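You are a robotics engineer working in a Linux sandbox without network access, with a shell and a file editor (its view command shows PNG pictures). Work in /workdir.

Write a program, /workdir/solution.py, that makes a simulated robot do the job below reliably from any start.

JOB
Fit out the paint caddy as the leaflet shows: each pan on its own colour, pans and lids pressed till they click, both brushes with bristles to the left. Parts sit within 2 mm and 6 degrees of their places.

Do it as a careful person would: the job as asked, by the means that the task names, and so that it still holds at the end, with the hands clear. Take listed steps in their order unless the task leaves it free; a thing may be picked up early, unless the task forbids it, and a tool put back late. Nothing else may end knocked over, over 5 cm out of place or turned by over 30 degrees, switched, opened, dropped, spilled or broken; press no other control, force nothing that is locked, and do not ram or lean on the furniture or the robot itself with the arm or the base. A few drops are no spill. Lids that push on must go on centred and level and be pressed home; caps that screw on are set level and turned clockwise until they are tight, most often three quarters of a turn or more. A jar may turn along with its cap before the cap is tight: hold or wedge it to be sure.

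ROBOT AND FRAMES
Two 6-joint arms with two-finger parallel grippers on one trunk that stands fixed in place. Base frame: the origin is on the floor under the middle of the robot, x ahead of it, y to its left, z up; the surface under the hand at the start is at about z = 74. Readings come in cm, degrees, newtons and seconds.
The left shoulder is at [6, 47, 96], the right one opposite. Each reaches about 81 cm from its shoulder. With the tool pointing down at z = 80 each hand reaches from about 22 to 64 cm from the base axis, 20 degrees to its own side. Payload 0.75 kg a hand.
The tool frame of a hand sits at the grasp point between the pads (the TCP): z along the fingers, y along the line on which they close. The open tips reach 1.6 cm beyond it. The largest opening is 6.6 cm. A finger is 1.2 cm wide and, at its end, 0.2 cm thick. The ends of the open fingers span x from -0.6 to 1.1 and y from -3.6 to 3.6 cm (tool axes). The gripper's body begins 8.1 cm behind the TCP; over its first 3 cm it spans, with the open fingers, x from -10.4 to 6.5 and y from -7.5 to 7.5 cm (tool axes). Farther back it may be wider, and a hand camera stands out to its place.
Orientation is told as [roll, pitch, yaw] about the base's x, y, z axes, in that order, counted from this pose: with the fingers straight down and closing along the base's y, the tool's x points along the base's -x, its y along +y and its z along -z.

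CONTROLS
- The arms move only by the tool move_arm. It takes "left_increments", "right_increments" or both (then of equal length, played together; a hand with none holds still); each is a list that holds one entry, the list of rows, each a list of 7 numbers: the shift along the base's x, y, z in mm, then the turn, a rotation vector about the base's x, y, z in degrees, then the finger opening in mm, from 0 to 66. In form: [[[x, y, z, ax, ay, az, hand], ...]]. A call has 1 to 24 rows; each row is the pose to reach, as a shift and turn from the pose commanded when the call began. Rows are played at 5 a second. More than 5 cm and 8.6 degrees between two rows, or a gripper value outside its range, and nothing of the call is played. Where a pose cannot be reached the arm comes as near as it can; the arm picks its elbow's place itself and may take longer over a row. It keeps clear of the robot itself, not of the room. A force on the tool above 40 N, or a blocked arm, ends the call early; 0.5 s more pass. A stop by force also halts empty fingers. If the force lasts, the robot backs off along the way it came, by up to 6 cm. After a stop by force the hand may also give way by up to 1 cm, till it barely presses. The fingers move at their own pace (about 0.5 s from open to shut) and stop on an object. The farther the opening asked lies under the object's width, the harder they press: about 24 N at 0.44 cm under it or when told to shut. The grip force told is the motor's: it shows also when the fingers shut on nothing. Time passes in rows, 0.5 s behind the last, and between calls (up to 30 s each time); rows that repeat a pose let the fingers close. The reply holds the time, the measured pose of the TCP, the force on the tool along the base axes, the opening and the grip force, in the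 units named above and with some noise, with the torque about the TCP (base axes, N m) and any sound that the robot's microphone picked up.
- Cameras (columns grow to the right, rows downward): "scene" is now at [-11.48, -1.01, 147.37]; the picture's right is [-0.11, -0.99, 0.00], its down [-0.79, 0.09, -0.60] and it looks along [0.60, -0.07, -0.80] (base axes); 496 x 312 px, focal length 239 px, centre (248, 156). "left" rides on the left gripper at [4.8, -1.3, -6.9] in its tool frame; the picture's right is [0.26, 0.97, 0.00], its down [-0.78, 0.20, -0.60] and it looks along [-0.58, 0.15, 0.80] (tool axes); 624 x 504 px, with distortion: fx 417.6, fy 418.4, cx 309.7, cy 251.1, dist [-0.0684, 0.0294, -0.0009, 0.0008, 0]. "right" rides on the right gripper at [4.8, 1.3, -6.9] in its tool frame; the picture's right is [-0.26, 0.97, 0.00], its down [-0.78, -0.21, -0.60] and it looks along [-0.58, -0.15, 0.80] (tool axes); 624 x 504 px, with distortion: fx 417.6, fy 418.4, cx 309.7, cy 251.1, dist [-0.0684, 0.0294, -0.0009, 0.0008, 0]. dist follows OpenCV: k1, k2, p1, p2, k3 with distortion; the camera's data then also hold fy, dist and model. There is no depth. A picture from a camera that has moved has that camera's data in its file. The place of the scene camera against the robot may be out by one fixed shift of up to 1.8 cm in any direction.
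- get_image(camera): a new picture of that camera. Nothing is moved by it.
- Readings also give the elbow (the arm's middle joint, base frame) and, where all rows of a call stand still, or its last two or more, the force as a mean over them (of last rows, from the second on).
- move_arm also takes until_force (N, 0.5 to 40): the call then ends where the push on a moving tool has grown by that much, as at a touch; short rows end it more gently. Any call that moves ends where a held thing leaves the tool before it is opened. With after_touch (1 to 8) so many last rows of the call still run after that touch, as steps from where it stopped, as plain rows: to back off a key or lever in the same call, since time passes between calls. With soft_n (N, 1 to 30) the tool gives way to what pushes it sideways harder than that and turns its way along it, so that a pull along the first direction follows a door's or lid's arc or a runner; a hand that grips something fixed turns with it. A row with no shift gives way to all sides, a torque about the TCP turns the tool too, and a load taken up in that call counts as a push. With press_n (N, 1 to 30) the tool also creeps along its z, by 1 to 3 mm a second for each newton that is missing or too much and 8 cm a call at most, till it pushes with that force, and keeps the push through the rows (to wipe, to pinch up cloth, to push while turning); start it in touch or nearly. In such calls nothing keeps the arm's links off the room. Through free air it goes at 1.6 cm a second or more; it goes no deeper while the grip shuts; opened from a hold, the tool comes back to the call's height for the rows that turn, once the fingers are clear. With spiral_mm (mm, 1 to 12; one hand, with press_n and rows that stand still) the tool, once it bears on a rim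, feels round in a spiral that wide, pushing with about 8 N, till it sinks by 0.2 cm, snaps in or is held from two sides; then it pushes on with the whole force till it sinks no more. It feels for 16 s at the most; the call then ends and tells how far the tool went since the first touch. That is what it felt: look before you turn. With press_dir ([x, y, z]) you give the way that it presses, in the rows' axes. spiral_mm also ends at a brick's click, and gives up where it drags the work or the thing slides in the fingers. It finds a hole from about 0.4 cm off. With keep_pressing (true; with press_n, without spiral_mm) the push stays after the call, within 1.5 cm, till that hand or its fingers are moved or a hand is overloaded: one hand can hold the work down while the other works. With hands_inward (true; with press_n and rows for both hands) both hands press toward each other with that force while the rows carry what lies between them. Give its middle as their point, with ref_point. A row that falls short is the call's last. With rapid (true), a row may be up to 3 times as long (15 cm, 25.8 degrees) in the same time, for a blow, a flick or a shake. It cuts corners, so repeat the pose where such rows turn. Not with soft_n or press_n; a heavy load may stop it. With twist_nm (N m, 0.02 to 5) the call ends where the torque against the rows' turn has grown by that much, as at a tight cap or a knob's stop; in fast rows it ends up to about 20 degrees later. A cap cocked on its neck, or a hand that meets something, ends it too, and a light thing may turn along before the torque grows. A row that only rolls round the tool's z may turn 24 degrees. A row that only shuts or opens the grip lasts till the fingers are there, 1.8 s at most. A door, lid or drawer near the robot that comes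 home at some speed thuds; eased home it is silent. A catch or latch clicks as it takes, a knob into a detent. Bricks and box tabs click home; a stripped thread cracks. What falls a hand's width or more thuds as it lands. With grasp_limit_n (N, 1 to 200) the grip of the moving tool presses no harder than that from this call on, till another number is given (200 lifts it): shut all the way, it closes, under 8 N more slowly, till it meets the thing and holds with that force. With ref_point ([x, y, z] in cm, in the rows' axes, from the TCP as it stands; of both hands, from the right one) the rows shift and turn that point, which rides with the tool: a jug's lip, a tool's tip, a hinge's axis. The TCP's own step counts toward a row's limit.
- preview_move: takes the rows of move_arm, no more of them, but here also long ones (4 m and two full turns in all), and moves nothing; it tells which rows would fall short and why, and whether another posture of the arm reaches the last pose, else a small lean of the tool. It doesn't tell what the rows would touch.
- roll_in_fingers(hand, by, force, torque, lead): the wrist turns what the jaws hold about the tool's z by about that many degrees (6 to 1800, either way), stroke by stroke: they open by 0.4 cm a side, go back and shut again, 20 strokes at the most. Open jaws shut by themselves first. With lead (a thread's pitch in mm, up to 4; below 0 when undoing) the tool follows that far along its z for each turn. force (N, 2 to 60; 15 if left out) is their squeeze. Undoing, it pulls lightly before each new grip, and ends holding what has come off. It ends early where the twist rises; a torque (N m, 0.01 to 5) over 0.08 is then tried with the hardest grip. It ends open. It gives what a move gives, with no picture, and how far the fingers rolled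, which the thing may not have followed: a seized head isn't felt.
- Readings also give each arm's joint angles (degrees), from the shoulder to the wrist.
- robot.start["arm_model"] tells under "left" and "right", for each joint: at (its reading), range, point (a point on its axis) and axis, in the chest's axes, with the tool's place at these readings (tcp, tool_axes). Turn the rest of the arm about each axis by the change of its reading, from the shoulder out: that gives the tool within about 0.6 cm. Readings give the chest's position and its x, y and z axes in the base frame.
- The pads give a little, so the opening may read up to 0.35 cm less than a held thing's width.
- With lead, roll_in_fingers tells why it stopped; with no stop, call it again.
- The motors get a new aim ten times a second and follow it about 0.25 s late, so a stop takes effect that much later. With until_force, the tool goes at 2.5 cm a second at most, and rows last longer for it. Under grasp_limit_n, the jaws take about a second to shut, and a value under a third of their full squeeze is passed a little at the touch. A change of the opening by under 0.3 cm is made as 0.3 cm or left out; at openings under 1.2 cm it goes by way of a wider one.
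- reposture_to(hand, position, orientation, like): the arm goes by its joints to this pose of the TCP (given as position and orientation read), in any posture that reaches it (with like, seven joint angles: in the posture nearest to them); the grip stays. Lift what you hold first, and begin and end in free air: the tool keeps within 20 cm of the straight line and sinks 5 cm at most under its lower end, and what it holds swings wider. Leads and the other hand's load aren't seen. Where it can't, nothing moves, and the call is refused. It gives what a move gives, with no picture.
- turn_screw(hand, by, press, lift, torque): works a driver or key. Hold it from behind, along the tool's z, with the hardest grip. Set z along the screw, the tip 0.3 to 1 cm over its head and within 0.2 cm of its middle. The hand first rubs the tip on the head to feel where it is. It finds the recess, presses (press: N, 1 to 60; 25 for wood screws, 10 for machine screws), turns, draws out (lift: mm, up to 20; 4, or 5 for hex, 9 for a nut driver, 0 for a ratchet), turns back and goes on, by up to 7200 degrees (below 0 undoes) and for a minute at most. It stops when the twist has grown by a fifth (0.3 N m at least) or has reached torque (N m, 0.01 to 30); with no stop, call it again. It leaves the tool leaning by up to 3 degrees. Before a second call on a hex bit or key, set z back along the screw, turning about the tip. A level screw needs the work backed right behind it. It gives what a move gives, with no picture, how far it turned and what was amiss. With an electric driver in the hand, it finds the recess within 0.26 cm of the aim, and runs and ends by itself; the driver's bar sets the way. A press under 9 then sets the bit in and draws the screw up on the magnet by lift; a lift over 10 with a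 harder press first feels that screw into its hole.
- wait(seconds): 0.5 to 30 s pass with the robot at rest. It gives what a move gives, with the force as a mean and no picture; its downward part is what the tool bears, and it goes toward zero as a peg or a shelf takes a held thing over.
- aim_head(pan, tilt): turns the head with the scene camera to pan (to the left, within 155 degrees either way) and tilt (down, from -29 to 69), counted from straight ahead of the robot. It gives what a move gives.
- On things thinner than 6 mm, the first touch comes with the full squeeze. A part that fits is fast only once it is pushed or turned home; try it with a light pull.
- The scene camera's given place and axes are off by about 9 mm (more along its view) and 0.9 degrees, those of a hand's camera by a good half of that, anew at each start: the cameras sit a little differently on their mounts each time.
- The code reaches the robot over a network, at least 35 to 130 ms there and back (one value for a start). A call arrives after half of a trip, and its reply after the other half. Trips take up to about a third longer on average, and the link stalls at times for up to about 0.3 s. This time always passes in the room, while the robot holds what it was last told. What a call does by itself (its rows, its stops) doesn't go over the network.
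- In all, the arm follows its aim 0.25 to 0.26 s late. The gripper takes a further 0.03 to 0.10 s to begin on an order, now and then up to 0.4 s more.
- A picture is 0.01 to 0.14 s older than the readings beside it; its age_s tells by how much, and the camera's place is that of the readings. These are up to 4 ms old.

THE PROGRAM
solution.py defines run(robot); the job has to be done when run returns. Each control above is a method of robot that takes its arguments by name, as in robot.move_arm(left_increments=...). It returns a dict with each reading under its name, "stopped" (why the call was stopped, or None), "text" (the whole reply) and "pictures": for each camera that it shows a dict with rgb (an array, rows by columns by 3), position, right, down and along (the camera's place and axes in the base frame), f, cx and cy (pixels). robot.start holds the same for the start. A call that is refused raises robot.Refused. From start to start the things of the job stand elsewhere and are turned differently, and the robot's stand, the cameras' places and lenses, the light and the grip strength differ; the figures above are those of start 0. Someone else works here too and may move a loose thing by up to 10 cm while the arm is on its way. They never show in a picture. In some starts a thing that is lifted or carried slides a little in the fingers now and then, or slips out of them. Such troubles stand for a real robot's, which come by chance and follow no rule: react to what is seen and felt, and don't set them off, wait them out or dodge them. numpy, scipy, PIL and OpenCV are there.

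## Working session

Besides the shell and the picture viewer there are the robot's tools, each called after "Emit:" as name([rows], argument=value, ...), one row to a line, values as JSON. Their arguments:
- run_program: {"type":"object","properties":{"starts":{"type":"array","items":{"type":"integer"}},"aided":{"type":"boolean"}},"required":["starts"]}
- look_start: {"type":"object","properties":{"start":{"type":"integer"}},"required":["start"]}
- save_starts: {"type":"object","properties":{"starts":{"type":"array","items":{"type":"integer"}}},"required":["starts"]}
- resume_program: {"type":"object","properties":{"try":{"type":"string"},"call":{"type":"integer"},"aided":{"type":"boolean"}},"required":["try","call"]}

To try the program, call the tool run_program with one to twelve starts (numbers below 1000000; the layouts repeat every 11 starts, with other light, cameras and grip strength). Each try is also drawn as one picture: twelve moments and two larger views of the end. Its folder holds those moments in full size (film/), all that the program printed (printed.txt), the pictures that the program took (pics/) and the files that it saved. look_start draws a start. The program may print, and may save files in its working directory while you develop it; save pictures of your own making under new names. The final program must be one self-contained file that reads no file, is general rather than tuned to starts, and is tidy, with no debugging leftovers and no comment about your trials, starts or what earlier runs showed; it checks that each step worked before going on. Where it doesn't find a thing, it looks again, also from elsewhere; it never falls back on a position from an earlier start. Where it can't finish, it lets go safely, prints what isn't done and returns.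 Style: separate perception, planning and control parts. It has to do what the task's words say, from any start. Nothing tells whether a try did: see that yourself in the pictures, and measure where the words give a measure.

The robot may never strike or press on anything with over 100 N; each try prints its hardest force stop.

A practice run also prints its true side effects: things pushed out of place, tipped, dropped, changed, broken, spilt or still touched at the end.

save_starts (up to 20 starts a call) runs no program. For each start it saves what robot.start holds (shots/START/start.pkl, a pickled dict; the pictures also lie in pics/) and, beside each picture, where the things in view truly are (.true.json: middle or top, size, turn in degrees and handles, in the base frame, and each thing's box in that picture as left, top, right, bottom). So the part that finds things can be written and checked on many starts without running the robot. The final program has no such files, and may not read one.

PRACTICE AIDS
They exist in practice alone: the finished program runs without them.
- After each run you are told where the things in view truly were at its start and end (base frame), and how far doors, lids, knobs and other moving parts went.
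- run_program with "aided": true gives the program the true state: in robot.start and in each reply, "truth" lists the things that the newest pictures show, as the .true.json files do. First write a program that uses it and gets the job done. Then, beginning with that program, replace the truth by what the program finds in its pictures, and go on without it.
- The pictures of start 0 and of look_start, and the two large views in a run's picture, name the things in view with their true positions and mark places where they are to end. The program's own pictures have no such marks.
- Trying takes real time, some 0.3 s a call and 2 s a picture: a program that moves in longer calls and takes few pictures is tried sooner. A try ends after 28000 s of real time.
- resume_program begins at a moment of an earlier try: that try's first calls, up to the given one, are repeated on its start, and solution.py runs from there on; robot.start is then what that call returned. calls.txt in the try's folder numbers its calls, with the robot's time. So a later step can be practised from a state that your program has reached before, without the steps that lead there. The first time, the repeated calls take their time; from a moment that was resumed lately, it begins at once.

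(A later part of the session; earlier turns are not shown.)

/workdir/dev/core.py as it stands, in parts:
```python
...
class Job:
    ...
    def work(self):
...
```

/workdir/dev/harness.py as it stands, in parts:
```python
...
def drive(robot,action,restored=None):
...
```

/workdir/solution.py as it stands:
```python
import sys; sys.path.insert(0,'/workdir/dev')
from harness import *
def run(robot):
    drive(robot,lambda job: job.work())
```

```bash
cd /workdir && cat > dev/driver_chaos.py <<'E'
import sys; sys.path.insert(0,'/workdir/dev')
from chaos import *
def run(robot):
    drive(robot,lambda job: job.work())
E
cp dev/driver_chaos.py solution.py
```

```text
(no output)
```

Emit:
run_program(starts=[0,1,2,5], aided=true)

```text
start 0: the program ran to its end; ended at 2536 s after 1489 calls; force stops 0; side effects: none; picture: runs/028_start0/film.png
truly, at the start (base frame, cm): paint caddy middle [47.9, -3.4, 75.6], turned -95.0 degrees; steel water cup middle [47.0, -39.5, 75.8], turned -2.0 degrees; china mixing dish middle [48.0, -33.5, 74.9], turned 165.0 degrees; pocket brush middle [70.2, -23.7, 76.0], turned -178.0 degrees; steel water cup middle [48.1, -24.9, 75.8], turned 90.0 degrees; china mixing dish middle [53.0, -48.3, 74.9], turned 135.0 degrees; pocket brush middle [74.5, -23.5, 76.0], turned -178.0 degrees; white paint pan middle [46.8, 34.5, 74.8], turned -165.0 degrees; yellow paint pan middle [34.7, 33.8, 74.8], turned 124.0 degrees; orange paint pan middle [55.4, 21.3, 74.8], turned -80.0 degrees; red paint pan middle [47.8, 18.9, 74.8], turned 125.0 degrees; pink paint pan middle [48.4, 43.7, 74.8], turned -109.0 degrees; purple paint pan middle [37.7, 25.8, 74.8], turned 96.0 degrees; blue paint pan middle [63.0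, 24.0, 74.8], turned -102.0 degrees; teal paint pan middle [54.1, 37.1, 74.8], turned 131.0 degrees; green paint pan middle [40.9, 20.0, 74.8], turned -86.0 degrees
truly, at the end (base frame, cm): paint caddy middle [33.4, 2.5, 75.6], turned -92.0 degrees; steel water cup middle [38.8, -4.2, 77.1], turned 53.0 degrees; china mixing dish middle [31.4, -3.9, 76.2], turned -157.0 degrees; pocket brush middle [31.1, 6.3, 76.4], turned 176.0 degrees; steel water cup middle [38.7, -9.9, 77.1], turned 90.0 degrees; china mixing dish middle [31.1, -9.7, 76.2], turned -33.0 degrees; pocket brush middle [74.5, -23.5, 76.0], turned 3.0 degrees; white paint pan middle [39.8, 15.6, 76.1], turned 88.0 degrees; yellow paint pan middle [37.7, 19.0, 75.0], turned 67.0 degrees; orange paint pan middle [39.6, 9.8, 76.1], turned -92.0 degrees; red paint pan middle [39.5, 6.9, 76.1], turned 88.0 degrees; pink paint pan middle [39.4, 4.0, 76.1], turned 88.0 degrees; purple paint pan middle [39.3, 1.1, 76.1], turned 88.0 degrees; blue paint pan middle [33.8, 15.8, 76.1], turned 88.0 degrees; teal paint pan middle [33.7, 12.9, 76.1], turned 88.0 degrees; green paint pan middle [33.6, 10.0, 76.1], turned 88.0 degrees
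Trying again: chaos
Trying again: the fingers did not close on the green
Trying again: a part is not where it was
Trying again: chaos
Trying again: chaos
Trying again: chaos
Trying again: a part is not where it was
Giving up: no yellow shows anywhere
Trying again: chaos
Trying again: chaos
Trying again: chaos
Trying again: chaos
Trying again: chaos
Trying again: chaos
Trying again: a part is not where it was
Trying again: the black is out of reach
Trying again: the black is out of reach
Trying again: the black is out of reach
Trying again: the black is out of reach
Trying again: the black is out of reach
Trying again: the black is out of reach
Trying again: the black is out of reach
Trying again: the black is out of reach
Trying again: chaos
Trying again: chaos
Trying again: chaos
Trying again: chaos
Trying again: chaos
Trying again: chaos
Trying again: chaos
Trying again: chaos
Trying again: the lid does not go into its place
Trying again: the lid does not go into its place
Trying again: the fingers did not close on the lid
Trying again: the fingers did not close on the lid
Trying again: chaos
Trying again: the brush is out of reach
Trying again: the brush is out of reach
Trying again: the brush is out of reach
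Trying again: the brush is out of reach
Trying again: the brush is out of reach
Trying again: the brush is out of reach
Trying again: the brush is out of reach
Trying again: the brush is out of reach
Trying again: the brush is out of reach
Trying again: the brush is out of reach
Trying again: the brush is out of reach
Trying again: the brush is out of reach
Trying again: the brush is out of reach
Trying again: the brush is out of reach
Trying again: the brush is out of reach
Trying again: the brush is out of reach
Trying again: the brush is out of reach
Trying again: the brush is out of reach
Trying again: the brush is out of reach
Not done: yellow, black, lid, brush, brush

start 1: the program ran to its end; ended at 3307 s after 1896 calls; force stops 7, the hardest at 47 N; side effects: none; picture: runs/028_start1/film.png
truly, at the start (base frame, cm): paint caddy middle [47.5, -4.2, 75.6], turned -82.0 degrees; steel water cup middle [65.2, -5.4, 75.8], turned 20.0 degrees; china mixing dish middle [51.0, -45.1, 74.9], turned 88.0 degrees; pocket brush middle [66.8, -31.8, 76.0], turned -158.0 degrees; steel water cup middle [40.8, -45.3, 75.8], turned -96.0 degrees; china mixing dish middle [63.2, -48.4, 74.9], turned -156.0 degrees; pocket brush middle [70.9, -30.0, 76.0], turned -158.0 degrees; white paint pan middle [52.7, 41.8, 74.8], turned -75.0 degrees; yellow paint pan middle [36.9, 32.4, 74.8], turned 85.0 degrees; orange paint pan middle [59.8, 28.2, 74.8], turned -119.0 degrees; red paint pan middle [58.0, 19.5, 74.8], turned -74.0 degrees; pink paint pan middle [60.2, 34.7, 74.8], turned -60.0 degrees; purple paint pan middle [33.5, 16.8, 74.8], turned 35.0 degrees; blue paint pan middle [46.5, 28.0, 74.8], turned 141.0 degrees; teal paint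 pan middle [68.2, 25.9, 74.8], turned 145.0 degrees; green paint pan middle [52.4, 23.2, 74.8], turned -156.0 degrees
truly, at the end (base frame, cm): paint caddy middle [33.9, 2.0, 75.6], turned -86.0 degrees; steel water cup middle [48.7, -21.0, 76.0], turned -59.0 degrees; china mixing dish middle [32.5, -4.5, 76.2], turned -63.0 degrees; pocket brush middle [35.5, -0.9, 77.1], turned 4.0 degrees; steel water cup middle [40.0, -4.0, 77.1], turned -34.0 degrees; china mixing dish middle [33.0, -10.4, 76.2], turned -5.0 degrees; pocket brush middle [70.9, -30.0, 76.0], turned 24.0 degrees; white paint pan middle [38.4, 24.1, 74.8], turned -123.0 degrees; yellow paint pan middle [39.0, 12.8, 76.1], turned 94.0 degrees; orange paint pan middle [41.4, 4.6, 76.6], turned -79.0 degrees; red paint pan middle [39.5, 7.0, 76.1], turned 94.0 degrees; pink paint pan middle [46.7, 14.0, 74.8], turned -42.0 degrees; purple paint pan middle [39.9, 1.2, 76.1], turned -86.0 degrees; blue paint pan middle [32.9, 15.3, 76.1], turned 94.0 degrees; teal paint pan middle [33.1, 12.4, 76.1], turned 94.0 degrees; green paint pan middle [33.3, 9.5, 76.1], turned 94.0 degrees
40 N (the readings are from after the stop); the commanded pose is now the measured one
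Trying again: the left arm was stopped in row 4 (left hand): the force on the tool passed its limit at 40 N (the readings are from after the stop); the commanded pose is now the measured one
Trying again: the left arm was stopped in row 6 (left hand): the force on the tool passed its limit at 40 N (the readings are from after the stop); the commanded pose is now the measured one
Trying again: the left arm was stopped in row 6 (left hand): the force on the tool passed its limit at 40 N (the readings are from after the stop); the commanded pose is now the measured one
Trying again: the left arm was stopped in row 6 (left hand): the force on the tool passed its limit at 40 N (the readings are from after the stop); the commanded pose is now the measured one
Trying again: chaos
Trying again: the left arm was stopped in row 5 (left hand): the force on the tool passed its limit at 47 N (the readings are from after the stop); the commanded pose is now the measured one
Giving up: no pink shows anywhere
Trying again: chaos
Trying again: chaos
Trying again: chaos
Trying again: chaos
Trying again: chaos
Trying again: chaos
Trying again: chaos
Trying again: a part is not where it was
Trying again: a part is not where it was
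Trying again: the fingers did not close on the cup
Trying again: the fingers did not close on the cup
Trying again: a part is not where it was
Trying again: a part is not where it was
Trying again: the fingers did not close on the cup
Trying again: the fingers did not close on the cup
Trying again: chaos
Trying again: a part is not where it was
Trying again: chaos
Trying again: the brush is out of reach
Trying again: the brush is out of reach
Trying again: the brush is out of reach
Trying again: the brush is out of reach
Trying again: the brush is out of reach
Trying again: the brush is out of reach
Trying again: the brush is out of reach
Trying again: the brush is out of reach
Trying again: the brush is out of reach
Trying again: the brush is out of reach
Trying again: the brush is out of reach
Trying again: the brush is out of reach
Trying again: the brush is out of reach
Trying again: the brush is out of reach
Trying again: the brush is out of reach
Trying again: the brush is out of reach
Trying again: the brush is out of reach
Trying again: the brush is out of reach
Trying again: the brush is out of reach
Not done: white, orange, pink, cup, lid, brush, brush

start 2: the program did not end by itself; ended at 22051 s after 11413 calls; force stops 2, the hardest at 46 N; side effects: none; picture: runs/028_start2/film.png
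truly, at the start (base frame, cm): paint caddy middle [56.9, 8.0, 75.6], turned -88.0 degrees; steel water cup middle [38.5, 9.4, 75.8], turned -60.0 degrees; china mixing dish middle [37.1, -34.2, 74.9], turned 136.0 degrees; pocket brush middle [63.7, -23.0, 76.0], turned -168.0 degrees; steel water cup middle [53.5, -27.0, 75.8], turned -173.0 degrees; china mixing dish middle [39.9, -12.5, 74.9], turned -137.0 degrees; pocket brush middle [68.0, -22.0, 76.0], turned -168.0 degrees; white paint pan middle [51.0, 40.9, 74.8], turned -142.0 degrees; yellow paint pan middle [31.5, 32.2, 74.8], turned -125.0 degrees; orange paint pan middle [67.5, 32.6, 74.8], turned -11.0 degrees; red paint pan middle [55.5, 29.8, 74.8], turned 36.0 degrees; pink paint pan middle [63.9, 52.8, 74.8], turned -67.0 degrees; purple paint pan middle [39.5, 19.5, 74.8], turned -28.0 degrees; blue paint pan middle [57.8, 36.5, 74.8], turned 71.0 degrees; teal paint pan middle [69.8, 41.0, 74.8], turned 167.0 degrees; green paint pan middle [41.6, 32.6, 74.8], turned 165.0 degrees
truly, at the end (base frame, cm): paint caddy middle [34.9, 4.8, 75.6], turned -87.0 degrees; steel water cup middle [30.6, -21.2, 75.8], turned -69.0 degrees; china mixing dish middle [37.1, -34.2, 74.9], turned 136.0 degrees; pocket brush middle [63.7, -23.0, 76.0], turned -168.0 degrees; steel water cup middle [53.5, -27.0, 75.8], turned -173.0 degrees; china mixing dish middle [37.4, -22.1, 74.9], turned 164.0 degrees; pocket brush middle [68.0, -22.0, 76.0], turned -168.0 degrees; white paint pan middle [40.1, 18.3, 76.2], turned 93.0 degrees; yellow paint pan middle [40.3, 15.5, 76.1], turned 93.0 degrees; orange paint pan middle [45.4, 28.4, 75.0], turned -63.0 degrees; red paint pan middle [50.0, 24.9, 74.8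], turned 132.0 degrees; pink paint pan middle [40.5, 12.4, 76.6], turned -177.0 degrees; purple paint pan middle [40.9, 3.9, 76.1], turned -87.0 degrees; blue paint pan middle [34.1, 18.0, 76.1], turned -87.0 degrees; teal paint pan middle [34.4, 14.6, 76.5], turned -172.0 degrees; green paint pan middle [33.8, 10.7, 76.6], turned 87.0 degrees
g again: chaos
Trying again: the brown is out of reach
Trying again: the brown is out of reach
Trying again: the brown is out of reach
Trying again: the brown is out of reach
Trying again: the brown is out of reach
Trying again: the brown is out of reach
Trying again: the brown is out of reach
Trying again: the brown is out of reach
Trying again: the brown is out of reach
Trying again: the black does not go into its place
Trying again: the caddy does not show
Trying again: the pink is out of reach
Trying again: the pink is out of reach
Trying again: the pink is out of reach
Trying again: the pink is out of reach
Trying again: a part is not where it was
Trying again: the pink is out of reach
Trying again: the pink is out of reach
Trying again: the pink is out of reach
Trying again: the pink is out of reach
Trying again: the pink is out of reach
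Trying again: the pink is out of reach
Trying again: the pink is out of reach
Trying again: the pink is out of reach
Trying again: chaos
Trying again: the pink is out of reach
Trying again: a part is not where it was
Trying again: the pink is out of reach
Trying again: the pink is out of reach
Trying again: the pink is out of reach
Trying again: a part is not where it was
Trying again: the pink is out of reach
Trying again: the pink is out of reach
Trying again: a part is not where it was
Trying again: the brown is out of reach
Trying again: the pink is out of reach
Trying again: the pink is out of reach
Trying again: the pink is out of reach
Trying again: the brown is out of reach
Trying again: the pink is out of reach
Trying again: the fingers did not close on the black
Trying again: the white is out of reach
Trying again: the pink is out of reach
Trying again: the pink is out of reach
Trying again: the pink is out of reach
Trying again: a part is not where it was
Trying again: the pink is out of reach
Trying again: the pink is out of reach
Trying again: the pink is out of reach
Trying again: the left arm was stopped in row 2 (left hand): the force on the tool passed its limit at 46 N (the readings are from after the stop); the commanded pose is now the measured one
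Trying again: a part is not where it was
Trying again: a part is not where it was
Trying again: the pink is out of reach
Trying again: the pink is out of reach
Trying again: the pink is out of reach
Trying again: the pink is out of reach
Trying again: the pink is out of reach
Trying again: the pink is out of reach
Trying again: the pink is out of reach

start 5: the program ran to its end; ended at 2885 s after 1670 calls; force stops 0; side effects: none; picture: runs/028_start5/film.png
truly, at the start (base frame, cm): paint caddy middle [47.8, 2.4, 75.6], turned -1.0 degrees; steel water cup middle [36.8, -34.2, 75.8], turned -126.0 degrees; china mixing dish middle [46.1, -41.6, 74.9], turned -141.0 degrees; pocket brush middle [66.4, -34.7, 76.0], turned -176.0 degrees; steel water cup middle [42.9, -12.2, 75.8], turned -103.0 degrees; china mixing dish middle [68.3, -21.6, 74.9], turned -25.0 degrees; pocket brush middle [70.7, -34.3, 76.0], turned -176.0 degrees; white paint pan middle [47.4, 31.2, 74.8], turned -138.0 degrees; orange paint pan middle [45.0, 16.8, 74.8], turned 138.0 degrees; red paint pan middle [51.1, 17.3, 74.8], turned -114.0 degrees; pink paint pan middle [62.9, 37.5, 74.8], turned -37.0 degrees; purple paint pan middle [27.7, 7.7, 74.8], turned -100.0 degrees; blue paint pan middle [49.3, 25.3, 74.8], turned -86.0 degrees; teal paint pan middle [51.3, 36.9, 74.8], turned -107.0 degrees; green paint pan middle [35.6, 22.5, 74.8], turned 70.0 degrees; gold paint pan middle [57.6, 24.6, 74.8], turned -78.0 degrees
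truly, at the end (base frame, cm): paint caddy middle [34.2, 2.2, 75.6], turned -88.0 degrees; steel water cup middle [34.0, -19.2, 76.0], turned -118.0 degrees; china mixing dish middle [32.7, -4.2, 76.2], turned -50.0 degrees; pocket brush middle [29.3, 7.6, 76.9], turned -179.0 degrees; steel water cup middle [43.9, -27.0, 75.8], turned -73.0 degrees; china mixing dish middle [32.9, -10.0, 76.2], turned 140.0 degrees; pocket brush middle [30.9, 3.6, 76.4], turned -7.0 degrees; white paint pan middle [39.6, 15.8, 76.1], turned 92.0 degrees; yellow paint pan middle [39.7, 12.9, 76.1], turned -87.0 degrees; orange paint pan middle [39.8, 10.0, 76.1], turned 92.0 degrees; red paint pan middle [40.0, 7.1, 76.5], turned -5.0 degrees; pink paint pan middle [45.5, 16.7, 75.0], turned -82.0 degrees; purple paint pan middle [37.5, 9.5, 76.8], turned 153.0 degrees; blue paint pan middle [33.6, 15.5, 76.1], turned -88.0 degrees; teal paint pan middle [33.7, 12.6, 76.1], turned 92.0 degrees; green paint pan middle [33.8, 9.7, 76.1], turned 92.0 degrees
Trying again: chaos
Trying again: chaos
Trying again: chaos
Trying again: chaos
Trying again: chaos
Trying again: chaos
Giving up: no red shows anywhere
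Trying again: chaos
Trying again: chaos
Trying again: the pink is out of reach
Trying again: the pink is out of reach
Trying again: the pink is out of reach
Trying again: the pink is out of reach
Trying again: the pink is out of reach
Trying again: the pink is out of reach
Trying again: the pink is out of reach
Trying again: the pink is out of reach
Trying again: chaos
Trying again: the purple is out of reach
Trying again: the purple is out of reach
Trying again: the purple is out of reach
Trying again: the purple is out of reach
Trying again: the purple is out of reach
Trying again: the purple is out of reach
Trying again: the purple is out of reach
Trying again: the purple is out of reach
Trying again: the purple is out of reach
Trying again: chaos
Trying again: chaos
Trying again: chaos
Trying again: chaos
Trying again: the fingers did not close on the dish
Trying again: chaos
Trying again: chaos
Trying again: chaos
Trying again: chaos
Trying again: the cup is out of reach
Trying again: the cup is out of reach
Trying again: the cup is out of reach
Trying again: the cup is out of reach
Trying again: the cup is out of reach
Trying again: the cup is out of reach
Trying again: the cup is out of reach
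Trying again: the cup is out of reach
Trying again: the cup is out of reach
Trying again: the cup is out of reach
Trying again: the cup is out of reach
Trying again: the cup is out of reach
Trying again: the cup is out of reach
Trying again: the cup is out of reach
Trying again: the cup is out of reach
Trying again: the cup is out of reach
Trying again: the cup is out of reach
Trying again: the cup is out of reach
Trying again: chaos
Trying again: a part is not where it was
Trying again: the brush is out of reach
Trying again: the brush is out of reach
Trying again: the brush is out of reach
Trying again: the brush is out of reach
Trying again: the brush is out of reach
Trying again: the brush is out of reach
Trying again: the brush is out of reach
Trying again: the brush is out of reach
Not done: red, pink, purple, cup, cup, lid, lid, brush
```

```bash
cd /workdir; for d in runs/028*/; do echo $d; awk '/CHAOS/{printf "\n%s %s/%s [%s %s] ",$3,$4,$5,$6,$7; n=0} /seek_fallen/{ if(n++==0){ sub(/.*->/,""); printf "%s",$0 } }' $d/trace.txt | cut -c1-210; echo; done
```

```text
runs/028_start0/

green 4/12 [[45.19 23.64]  green [41.49 19.62 74.  ] tilt 0 yaw 92 s1.00 perched False T[([41.0, 20.2, 74.8], 74.0, 0)]
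green 4/14 [[31.92 23.03]  green [33.78 21.01 74.  ] tilt 0 yaw 95 s1.00 perched False T[([33.2, 21.4, 74.8], 74.0, 0)]
red 5/11 [[48.19 22.39]  red [47.85 19.39 74.  ] tilt 0 yaw 133 s1.00 perched False T[([47.4, 20.1, 74.8], 74.0, 0)]
yellow 10/14 [[40.01 11.86]  yellow [39.3  19.04 76.01] tilt 24 yaw 90 s0.94 perched True T[([37.7, 19.0, 75.0], 74.0, 90)]
red 5/13 [[42.67 10.53]  red [46.68 17.96 74.  ] tilt 0 yaw 127 s1.00 perched False T[([46.3, 18.5, 74.8], 74.0, 0)]
blue 11/13 [[50.85 22.56]  blue [64.02 22.78 74.  ] tilt 0 yaw 77 s1.00 perched False T[([63.4, 23.6, 74.8], 74.0, 0)]
blue 4/13 [[56. 22.63]  blue [62.94 23.24 74.  ] tilt 0 yaw 75 s1.00 perched False T[([62.3, 24.0, 74.8], 74.0, 0)]
gold 10/15 [[50.6 21.2]  gold [52.84 19.74 74.  ] tilt 0 yaw 62 s1.00 perched False T[]
gold 7/12 [[33.45 6.63]  gold [46.86  9.27 74.  ] tilt 0 yaw 151 s1.00 perched False T[]
black 10/15 [[33.08 0.62]  black [33.82  1.97 76.55] tilt 12 yaw 86 s0.93 perched True T[]
dish 2/15 [[ 45.38]  dish [ 47.8 -33.8  74. ] tilt 0 yaw 1 s0.90 perched False T[([47.9, -33.4, 74.9], 74.0, 0), ([53.0, -48.3, 74.9], 74.0, 0)]
dish 23/26 [[31.24 -9.41]  dish [ 31.72 -11.34  75.57] tilt 0 yaw -7 s0.97 perched True T[([31.3, -3.9, 76.2], 75.3, 0), ([31.6, -11.3, 76.7], 75.8, 0)]
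cup 7/15 [[ 41.17]  cup [ 43.28 -27.28  74.  ] tilt 0 yaw 0 s0.59 perched False T[([43.2, -26.8, 75.8], 74.0, 0), ([48.1, -24.9, 75.8], 74.0, 0)]
cup 11/14 [[38.9 -3.91]  cup [39.42 -6.64 75.67] tilt 1 yaw -0 s0.95 perched True T[([39.2, -6.6, 77.6], 75.8, 0), ([48.1, -24.9, 75.8], 74.0, 0)]
lid 9/17 [[ 36.27]  lid [ 32.99 -21.94  74.  ] tilt 0 yaw -2 s1.00 perched False T[]
lid 10/13 [[38.65 -9.38]  lid [ 42.57 -14.36  74.39] tilt 24 yaw 10 s1.00 perched True T[]
lid 8/11 [[38.68 -9.41]  lid [ 43.69 -16.1   74.  ] tilt 0 yaw 3 s0.97 perched False T[]
lid 6/7 [[38.39 -9.32]  lid [38.87 -9.8  78.9 ] tilt 1 yaw -0 s0.98 perched True T[]
brush 16/19 [[28.87 8.13]  brush [31.22  6.26 76.96] tilt 7 yaw 87 s0.91 perched True T[([31.1, 6.3, 76.4], 75.6, 90), ([74.5, -23.5, 76.0], 75.3, 90)]

runs/028_start1/

purple 6/10 [[33.05 25.36]  purple [33.17 23.7  74.  ] tilt 0 yaw 48 s1.00 perched False T[([33.0, 24.0, 74.8], 74.0, 0)]
white 12/13 [[38.82 15.41] 
orange 14/26 [[45.83 15.27]  orange [48.88 18.64 74.  ] tilt 0 yaw 160 s1.00 perched False T[([48.7, 19.0, 74.8], 74.0, 0)]
orange 13/15 [[39.2 9.53]  None T[([40.2, 6.5, 76.6], 75.8, 180)]
red 21/32 [[43.35 9.35]  red [45.02 12.68 74.  ] tilt 0 yaw 138 s1.00 perched False T[([44.8, 13.0, 74.8], 74.0, 0)]
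red 2/12 [[46.6 13.58]  red [49.03 16.53 74.  ] tilt 0 yaw 43 s1.00 perched False T[([48.8, 16.9, 74.8], 74.0, 0)]
pink 9/15 [[40.74 4.85]  pink [47.24 16.46 74.  ] tilt 0 yaw 112 s0.87 perched False T[([47.1, 16.8, 74.8], 74.0, 0)]
pink 5/10 [[47.36 16.19]  None T[([46.7, 14.0, 74.8], 74.0, 180)]
dish 16/19 [[32.54 -4.42]  dish [33.52 -6.79 75.76] tilt 1 yaw -1 s0.91 perched True T[([33.4, -6.9, 76.7], 75.8, 0), ([63.2, -48.4, 74.9], 74.0, 0)]
dish 9/15 [[32.88 -3.91]  dish [33.23 -5.55 75.65] tilt 1 yaw -2 s0.98 perched True T[([33.0, -5.6, 76.7], 75.8, 0), ([63.2, -48.4, 74.9], 74.0, 0)]
dish 15/16 [[32.65 -3.88] 
dish 6/7 [[32.69 -4.08] 
cup 15/16 [[39.93 -3.51] 
cup 4/17 [[ 59.67]  cup [65.92 -6.31 74.  ] tilt 0 yaw 8 s0.86 perched False T[([65.6, -6.3, 75.8], 74.0, 0), ([40.0, -3.9, 77.1], 75.3, 0)]
cup 10/16 [[ 50.28]  None T[([48.7, -21.0, 76.0], 73.2, 90), ([40.0, -3.9, 77.1], 75.3, 0)]
lid 10/15 [[40.25 -4.7]  lid [ 41.22 -13.7   75.2 ] tilt 35 yaw 2 s1.00 perched True T[]
brush 14/19 [[28.72 7.41]  brush [36.47 -3.6  75.43] tilt 29 yaw 85 s0.64 perched True T[([35.5, -0.9, 77.1], 75.3, 98), ([70.9, -30.0, 76.0], 75.4, 90)]

runs/028_start2/

dish 7/14 [[ 36.32]  dish [ 37.3  -18.92  74.  ] tilt 0 yaw 5 s0.95 perched False T[([37.1, -34.2, 74.9], 74.0, 0), ([37.9, -19.0, 74.9], 74.0, 0)]
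cup 10/19 [[ 31.43]  cup [ 36.23 -18.63  74.57] tilt 26 yaw 5 s0.70 perched True T[([31.6, -7.6, 75.8], 74.0, 0), ([53.5, -27.0, 75.8], 74.0, 0)]
white 15/23 [[41.65 19.59]  white [41.4  25.66 74.62] tilt 3 yaw 140 s0.95 perched True T[([42.4, 26.0, 74.8], 74.0, 0)]
white 12/13 [[40.03 15.74] 
yellow 15/26 [[37.73 18.19]  yellow [34.87 22.07 74.  ] tilt 0 yaw 143 s1.00 perched False T[([35.5, 22.1, 74.8], 74.0, 0)]
orange 10/18 [[43.44 16.79]  orange [38.07  7.32 79.07] tilt 22 yaw 91 s0.88 perched True T[([45.4, 28.4, 75.0], 74.0, 90)]
red 9/23 [[48.01 18.49]  None T[([49.5, 24.1, 75.0], 74.0, 90)]
pink 18/19 [[40.47 4.09]  pink [40.74  5.53 75.56] tilt 26 yaw 78 s1.00 perched True T[([41.4, 5.3, 76.5], 75.2, 27)]
pink 10/14 [[40.23 4.33]  None T[([41.3, 10.1, 76.6], 75.3, 88)]
purple 2/17 [[30.35 22.09]  purple [28.52 25.46 74.  ] tilt 0 yaw 137 s1.00 perched False T[([29.1, 25.5, 74.8], 74.0, 0)]
purple 8/17 [[37.11 8.8]  purple [33.81 15.53 75.79] tilt 3 yaw 119 s1.00 perched True T[([34.5, 15.6, 76.6], 75.8, 0)]
blue 5/28 [[52.54 32.31]  blue [55.72 35.5  74.  ] tilt 0 yaw 61 s1.00 perched False T[([56.4, 35.4, 74.8], 74.0, 0)]
blue 7/26 [[48.69 29.1]  blue [51.95 32.27 74.  ] tilt 0 yaw 36 s1.00 perched False T[([52.6, 32.2, 74.8], 74.0, 0)]
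teal 14/17 [[34.06 12.88]  None T[([35.2, 12.5, 76.5], 75.3, 166)]
gold 9/15 [[55.26 31.72]  gold [60.51 29.77 74.  ] tilt 0 yaw 166 s1.00 perched False T[]
gold 14/16 [[33.93 8.3]  gold [36.79 15.47 79.62] tilt 25 yaw 5 s0.86 perched True T[]
brown 21/27 [[34.55 6.45]  orange [43.7  29.21 77.52] tilt 5 yaw 132 s0.94 perched True T[([45.4, 28.4, 75.0], 74.0, 90)]
dish 7/14 [[ 36.46]  dish [ 36.77 -21.88  74.  ] tilt 0 yaw 4 s0.90 perched False T[([37.1, -34.2, 74.9], 74.0, 0), ([37.4, -22.1, 74.9], 74.0, 0)]

runs/028_start5/

lid 5/14 [[ 39.33]  lid [ 39.18 -20.13  74.  ] tilt 0 yaw 1 s0.96 perched False T[]
cup 3/11 [[ 43.37]  cup [ 42.55 -12.42  74.  ] tilt 0 yaw 9 s0.91 perched False T[([36.8, -34.2, 75.8], 74.0, 0), ([42.8, -12.4, 75.8], 74.0, 0)]
purple 10/12 [[28.5 25.4]  purple [27.97 26.12 74.  ] tilt 0 yaw 46 s1.00 perched False T[([27.9, 26.0, 74.8], 74.0, 0)]
orange 10/12 [[43.64 37.44]  orange [43.74 37.57 74.  ] tilt 0 yaw 166 s1.00 perched False T[([43.6, 37.5, 74.8], 74.0, 0)]
orange 12/17 [[39.85 9.53]  orange [40.44 12.95 76.63] tilt 1 yaw 130 s1.00 perched True T[([40.3, 12.7, 77.6], 76.9, 0)]
red 9/10 [[39.74 6.78]  None T[([39.7, 7.3, 76.7], 75.2, 73)]
pink 5/16 [[52.52 22.19]  pink [60.45 34.39 74.  ] tilt 0 yaw 138 s1.00 perched False T[([60.3, 34.4, 74.8], 74.0, 0)]
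pink 9/15 [[40.67 5.67]  None T[([45.5, 16.7, 75.0], 74.0, 90)]
purple 14/24 [[37.3 7.17]  None T[([37.0, 9.7, 76.8], 75.8, 90)]
teal 3/14 [[45.87 29.]  teal [51.47 36.88 74.  ] tilt 0 yaw 73 s1.00 perched False T[([51.3, 36.9, 74.8], 74.0, 0)]
green 8/13 [[33.97 9.39]  green [33.71 20.97 74.  ] tilt 0 yaw 100 s1.00 perched False T[([33.7, 20.9, 74.8], 74.0, 0)]
dish 18/20 [[32.54 -3.71] 
dish 11/16 [[ 48.08]  dish [ 52.07 -28.03  74.  ] tilt 0 yaw 1 s0.87 perched False T[([32.7, -4.2, 76.2], 75.3, 0), ([52.4, -27.9, 74.9], 74.0, 0)]
dish 7/13 [[ 33.74]  dish [ 39.75 -17.11  74.  ] tilt 0 yaw 3 s0.94 perched False T[([32.7, -4.2, 76.2], 75.3, 0), ([40.0, -17.1, 74.9], 74.0, 0)]
dish 8/9 [[32.7 -9.62] 
cup 9/17 [[ 38.9]  cup [33.06 -9.73 75.34] tilt 17 yaw -2 s0.65 perched True T[([34.0, -19.2, 76.0], 73.8, 90), ([43.9, -27.0, 75.8], 74.0, 0)]
cup 11/14 [[40. -3.75]  cup [31.83 -4.85 75.19] tilt 11 yaw -8 s0.69 perched True T[([34.0, -19.2, 76.0], 73.8, 90), ([43.9, -27.0, 75.8], 74.0, 0)]
brush 17/21 [[25.99 7.28]  None T[([29.3, 7.6, 76.9], 76.1, 90), ([30.9, 3.6, 76.4], 75.6, 90)]
```

```bash
cd /workdir; ls; wc -l src/*; cat build.sh; cat src/j_job.py
```

```text
build.sh
dev
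pics
runs
shots
solution.py
src
start0
tmp
    99 src/a_head.py
   316 src/b_shapes.py
   205 src/c_view.py
   116 src/d_caddy.py
   293 src/e_parts.py
   252 src/f_arm.py
   102 src/g_views.py
   303 src/h_plan.py
   253 src/i_hand.py
   310 src/j_job.py
  2249 total
#!/bin/bash
cd /workdir; cat src/[a-z]_*.py > dev/core.py
# ======================================================================================
# The job
# ======================================================================================

SIDES = {"left": ((20, 0), (77, 63)), "right": ((20, -61), (77, 2))}
KINDS = {place.kind for place in PLACES}
HEAD_AIMS = ((0, 55), (-10, 48), (10, 48), (0, 42))


class Job:
    def __init__(self, robot):
        self.robot, self.world = robot, World()
        self.rng = np.random.default_rng(0)
        self.hands = {side: Hand(Arm(robot, side), self.world) for side in SIDES}
        self.sample_views = {}
        self.head_aims = cycle(HEAD_AIMS)
        self.busy = None
        self.last_left = {}                         # where a part of each kind was last lost or put back
        self.begun, self.clicked = set(), set()     # places that may hold a part; places whose part has clicked

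    def use(self, side):
        """Gives one hand to work with, once the other is out of its way."""
        if self.busy not in (None, side):
            self.park(self.busy)
        self.busy = side
        return self.hands[side]

    def park(self, side):
        hand = self.hands[side]
        hand.travel(parking_pose(hand.arm), WIDE_OPEN)

    def free_hand(self):
        """Puts back what the working hand still holds, and notes where it has put or lost it."""
        hand = self.hands[self.busy]
        try:
            if hand.holds():
                part = hand.set_down(hand.grip.tool)
                self.last_left[part.kind] = part.place
        finally:
            if hand.kind:
                self.last_left[hand.kind] = carry(hand.arm.pose, hand.held[:3, 3])
                hand.let_go(WIDE_OPEN)

    def persist(self, step, tries, after_trouble=()):
        """Repeats a step till it tells that it is done. Tells whether it did."""
        for _ in range(tries):
            try:
                if step():
                    return True
            except Missing as trouble:
                print("Giving up:", trouble)
                break
            except Trouble as trouble:
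                print("Trying again:", trouble)
                for remedy in (self.free_hand, *after_trouble):
                    with suppress(Trouble):
                        remedy()
        return False

    def head_view(self):
        """A picture from the head's camera, aimed another way each time."""
        pan, tilt = next(self.head_aims)
        self.robot.aim_head(pan=pan, tilt=tilt)
        picture = self.robot.get_image(camera="scene")["pictures"]["scene"]
        return View(picture, table_colour(picture["rgb"]))

    def overview(self):
        """Finds the caddy and the leaflet roughly."""
        for side in SIDES:
            self.busy = side
            self.hands[side].arm.move(parking_pose(self.hands[side].arm))
        for _ in HEAD_AIMS:
            view = self.head_view()
            self.world.caddy, self.world.leaflet = search_caddy(view), find_leaflet(view)
            if self.world.leaflet is not None:
                break

    def gather_sights(self, side, count, sights):
        """Shows the caddy to a hand's camera from about this many postures, and calibrates by all sights so far."""
        hand, world, wanted = self.use(side), self.world, len(sights) + count
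        for _ in range(4):
            for tool in calibration_poses(hand.arm, world, wanted - len(sights), self.rng):
                hand.travel(tool)
                view = hand.arm.look()
                fit = find_caddy(view, world.caddy)
                if fit:
                    sights.append(Sight(hand.arm, view, fit))
                    calibration = calibrate(sights)
                    world.caddy = calibration.last
            if len(sights) >= wanted - count // 4:
                hand.arm.finger_margin, self.sample_views[side] = 6, view
                return calibration
        raise Trouble("the caddy does not show")

    def orient(self):
        """Finds the caddy, and works out where the hands truly are from how they see it."""
        self.overview()
        world, sights = self.world, []
        rough = world.caddy
        for side, count in (("left", 6), ("right", 7), ("left", 2)):
            calibration = self.gather_sights(side, count, sights)
        error = gap(rough, calibration.first)[:3]
        if world.leaflet is not None and np.linalg.norm(error) < 3.5:
            world.leaflet = shifted(world.leaflet, error)
        return True

    def survey(self, side, points):
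        hand = self.use(side)
        for tool in survey_poses(hand.arm, self.world, self.sample_views[side], points, self.rng):
            hand.travel(tool, WIDE_OPEN)
            self.world.note(find_parts(hand.arm.look(), self.world.caddy))

    def look_at(self, point, distance):
        """A hand's picture of a point, or None if no arm can show it."""
        hand = self.use(self.busy if abs(point[1]) < 8 else "left" if point[1] > 0 else "right")
        tool = inspection_pose(hand.arm, self.world, point, distance, self.rng)
        if tool is not None:
            hand.travel(tool, WIDE_OPEN)
            return hand.arm.look()

    def inspect(self, point, distance):
        """Looks at a point of the table and round it. Gives the parts that show."""
        view = self.look_at(point, distance)
        found = find_parts(view, self.world.caddy, point, 20) if view else []
        self.world.note(found)
        return found

    def seek_fallen(self, kind, point):
        """Looks from several sides for a part that fell near this point, on the table or on what stands there."""
        world = self.world
        for spread in (0, 2, 3, 5, 7, 9):
            target = np.r_[point[:2], CADDY_Z] + spread * heading(self.rng.uniform(0, 360))
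            view = self.look_at(target, 22 + spread)
            part = view and find_perched(view, kind, target, world.caddy, world.known())
            if part:
                part = settled(view, world.caddy, part)
                world.note([part])
                return part

    def surplus(self, kind):
        """How many more loose parts of a kind are known than there are open places for."""
        return (sum(part.kind == kind for part in self.world.parts)
                - sum(place.kind == kind for place in PLACES if place not in self.world.filled))

    def recheck_surplus(self):
        for part in sorted(self.world.parts, key=lambda part: part.share):
            if part in self.world.parts and self.surplus(part.kind) > 0:
                self.world.forget(part)
                self.inspect(part.place, 24)

    def take_stock(self, kinds=KINDS):
        """Looks over the table till all parts of these kinds are known."""
        for attempt in range(4):
            for kind, point in self.last_left.items():
                if kind in kinds and self.surplus(kind) < 0:
                    self.seek_fallen(kind, point)
            self.recheck_surplus()
            lacking = {place.side for place in PLACES if place.kind in kinds and self.surplus(place.kind) < 0}
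            for side in sorted(SIDES if lacking and attempt > 1 else lacking, key=lambda side: side != self.busy):
                self.survey(side, table_points(*SIDES[side]))
        return True

    def close_look(self, hand, part):
        """The part as the hovering hand sees it now, or None if it is not there."""
        world, view = self.world, hand.arm.look()
        world.forget(part)
        if part.perched:
            return find_perched(view, part.kind, part.place, world.caddy, world.known()) or self.seek_fallen(part.kind, part.place)
        found = find_parts(view, world.caddy, part.place, 12)
        world.note(found)
        if not any(other.overlaps(part) for other in found):
            found = self.inspect(part.place, 22)
        return next((other for other in found if other.kind == part.kind and other in world.parts
                     and np.linalg.norm(other.place - part.place) < 1.5), None)

    def pick(self, side, part, final):
        """Takes the part, unless a close look tells that it is elsewhere or cannot be taken so. Gives the part as it lay."""
        hand = self.use(side)
        hand.travel(best_grip([hand.arm], part, self.world, final).backed(HOVER), WIDE_OPEN)
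        part = self.close_look(hand, part)
        grip = part and best_grip([hand.arm], part, self.world, final)
        if not grip:
            raise Trouble("a part is not where it was")
        self.use(side).take(grip, part.kind)
        self.world.forget(part)
        return part

    def move_aside(self, part, way):
        """Moves a part to where it is off the caddy's way and easy to take."""
        final = self.hands[next(place.side for place in PLACES if place.kind == part.kind)]
        for hand in sorted(self.hands.values(), key=lambda hand: hand is not final):
            grip = best_grip([hand.arm], part, self.world, False)
            if grip and free_spot(grip, part, final.arm, self.world, way) is not None:
                part = self.pick(hand.arm.side, part, False)
                spot = free_spot(hand.grip, part, final.arm, self.world, way)
                return self.world.note([hand.set_down(hand.grip.tool if spot is None else spot)])
        raise Trouble(f"the {part.kind} is out of reach")

    def step_caddy(self):
        """Clears a part off the caddy's way, or draws the caddy along it. Tells whether it is home."""
        world = self.world
        if is_home(world.caddy):
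            return True
        blocking = parts_in_way(world)
        if blocking:
            part = min(blocking, key=lambda part: np.linalg.norm(part.place - self.hands[self.busy].arm.chain.shoulder))
            return self.move_aside(part, caddy_way(world.caddy))
        drag = best_drag([hand.arm for hand in self.hands.values()], world)
        if drag is None:
            raise Trouble("the caddy is out of reach")
        arm, pinch = drag
        hand = self.use(arm.side)
        hand.travel(world.caddy @ pinch @ pose((0, 0, -HOVER)), WIDE_OPEN)
        hand.sight()
        hand.drag(pinch)
        hand.sight()

    def refind_caddy(self):
        """Looks for the caddy where it should be and, if it is not there, where the head's camera shows it."""
        world = self.world
        for _ in range(3):
            view = self.look_at(carry(world.caddy, (-5, 0, 0)), 28)
            fit = view and find_caddy(view, world.caddy, world.filled)
            if fit:
                world.caddy = levelled(fit.pose)
                return
            self.park(self.busy)
            world.caddy = search_caddy(self.head_view())

    def bring_caddy_home(self):
        self.persist(self.step_caddy, 30, (self.refind_caddy, self.take_stock))

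    def keep_caddy_home(self):
        self.refind_caddy()
        if not is_home(self.world.caddy, 2.0):
            self.bring_caddy_home()

    def nearest(self, kind, arm):
        """The loose part of this kind that is perched, or else lies nearest to the arm."""
        for _ in range(2):
            if self.surplus(kind) < 0:
                self.take_stock([kind])
        parts = [part for part in self.world.parts if part.kind == kind]
        if not parts:
            raise Missing(f"no {kind} shows anywhere")
        return min(parts, key=lambda part: (not part.perched, np.linalg.norm(part.place - arm.chain.shoulder)))

    def fetch(self, place):
        """Takes a part for this place with the grip that puts it in, moving it first if it cannot be taken so."""
        arm = self.hands[place.side].arm
        for _ in range(3):
            part = self.nearest(place.kind, arm)
            if best_grip([arm], part, self.world, True):
                return self.pick(place.side, part, True)
            self.move_aside(part, [self.world.caddy])
        raise Trouble(f"the {place.kind} cannot be taken as it has to be")

    def fill(self, place):
        """Brings a part to its place, or mends the seat of the one that lies there. Tells whether it is home."""
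        hand = self.use(place.side)
        seen = hand.find_in(place) if place in self.begun else None
        if place.clicks and place not in self.clicked:
            if sits(place, seen, 1.5) and hand.tamp(place):
                self.clicked.add(place)
                return True
        elif sits(place, seen):
            return True
        if seen is None:
            self.fetch(place)
        else:
            hand.take(seated_grip(hand.arm, place.kind, self.world.caddy @ place.pose @ seen), place.kind)
        self.begun.add(place)
        if hand.put_in(place):
            self.clicked.add(place)
            return True

    def complete(self, place):
        if self.persist(lambda: self.fill(place), 10, (self.keep_caddy_home,)):
            self.world.filled.append(place)

    def review(self, place):
        """Looks once more at a part that no click holds on the caddy, and seats it anew if it has shifted."""
        if not sits(place, self.use(place.side).find_in(place), 2.0):
            self.world.filled.remove(place)
            self.complete(place)
        return True

    def work(self):
        if not self.persist(self.orient, 3):
            return
        self.persist(self.take_stock, 3)
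        self.bring_caddy_home()
        for place in PLACES:
            if place.base is None or place.base in self.world.filled:
                self.complete(place)
        for place in list(self.world.filled):
            if place.kind in ("dish", "lid", "brush"):
                self.persist(lambda: self.review(place), 2)

    def leave(self):
        """Takes the hands clear and tells what is left to do."""
        self.persist(lambda: self.park(self.busy) or True, 3)
        left = [place.kind for place in PLACES if place not in self.world.filled]
        print("Not done: " + ", ".join(left) if left else "The caddy is fitted out.")


def run(robot):
    job = Job(robot)
    job.work()
    job.leave()
```

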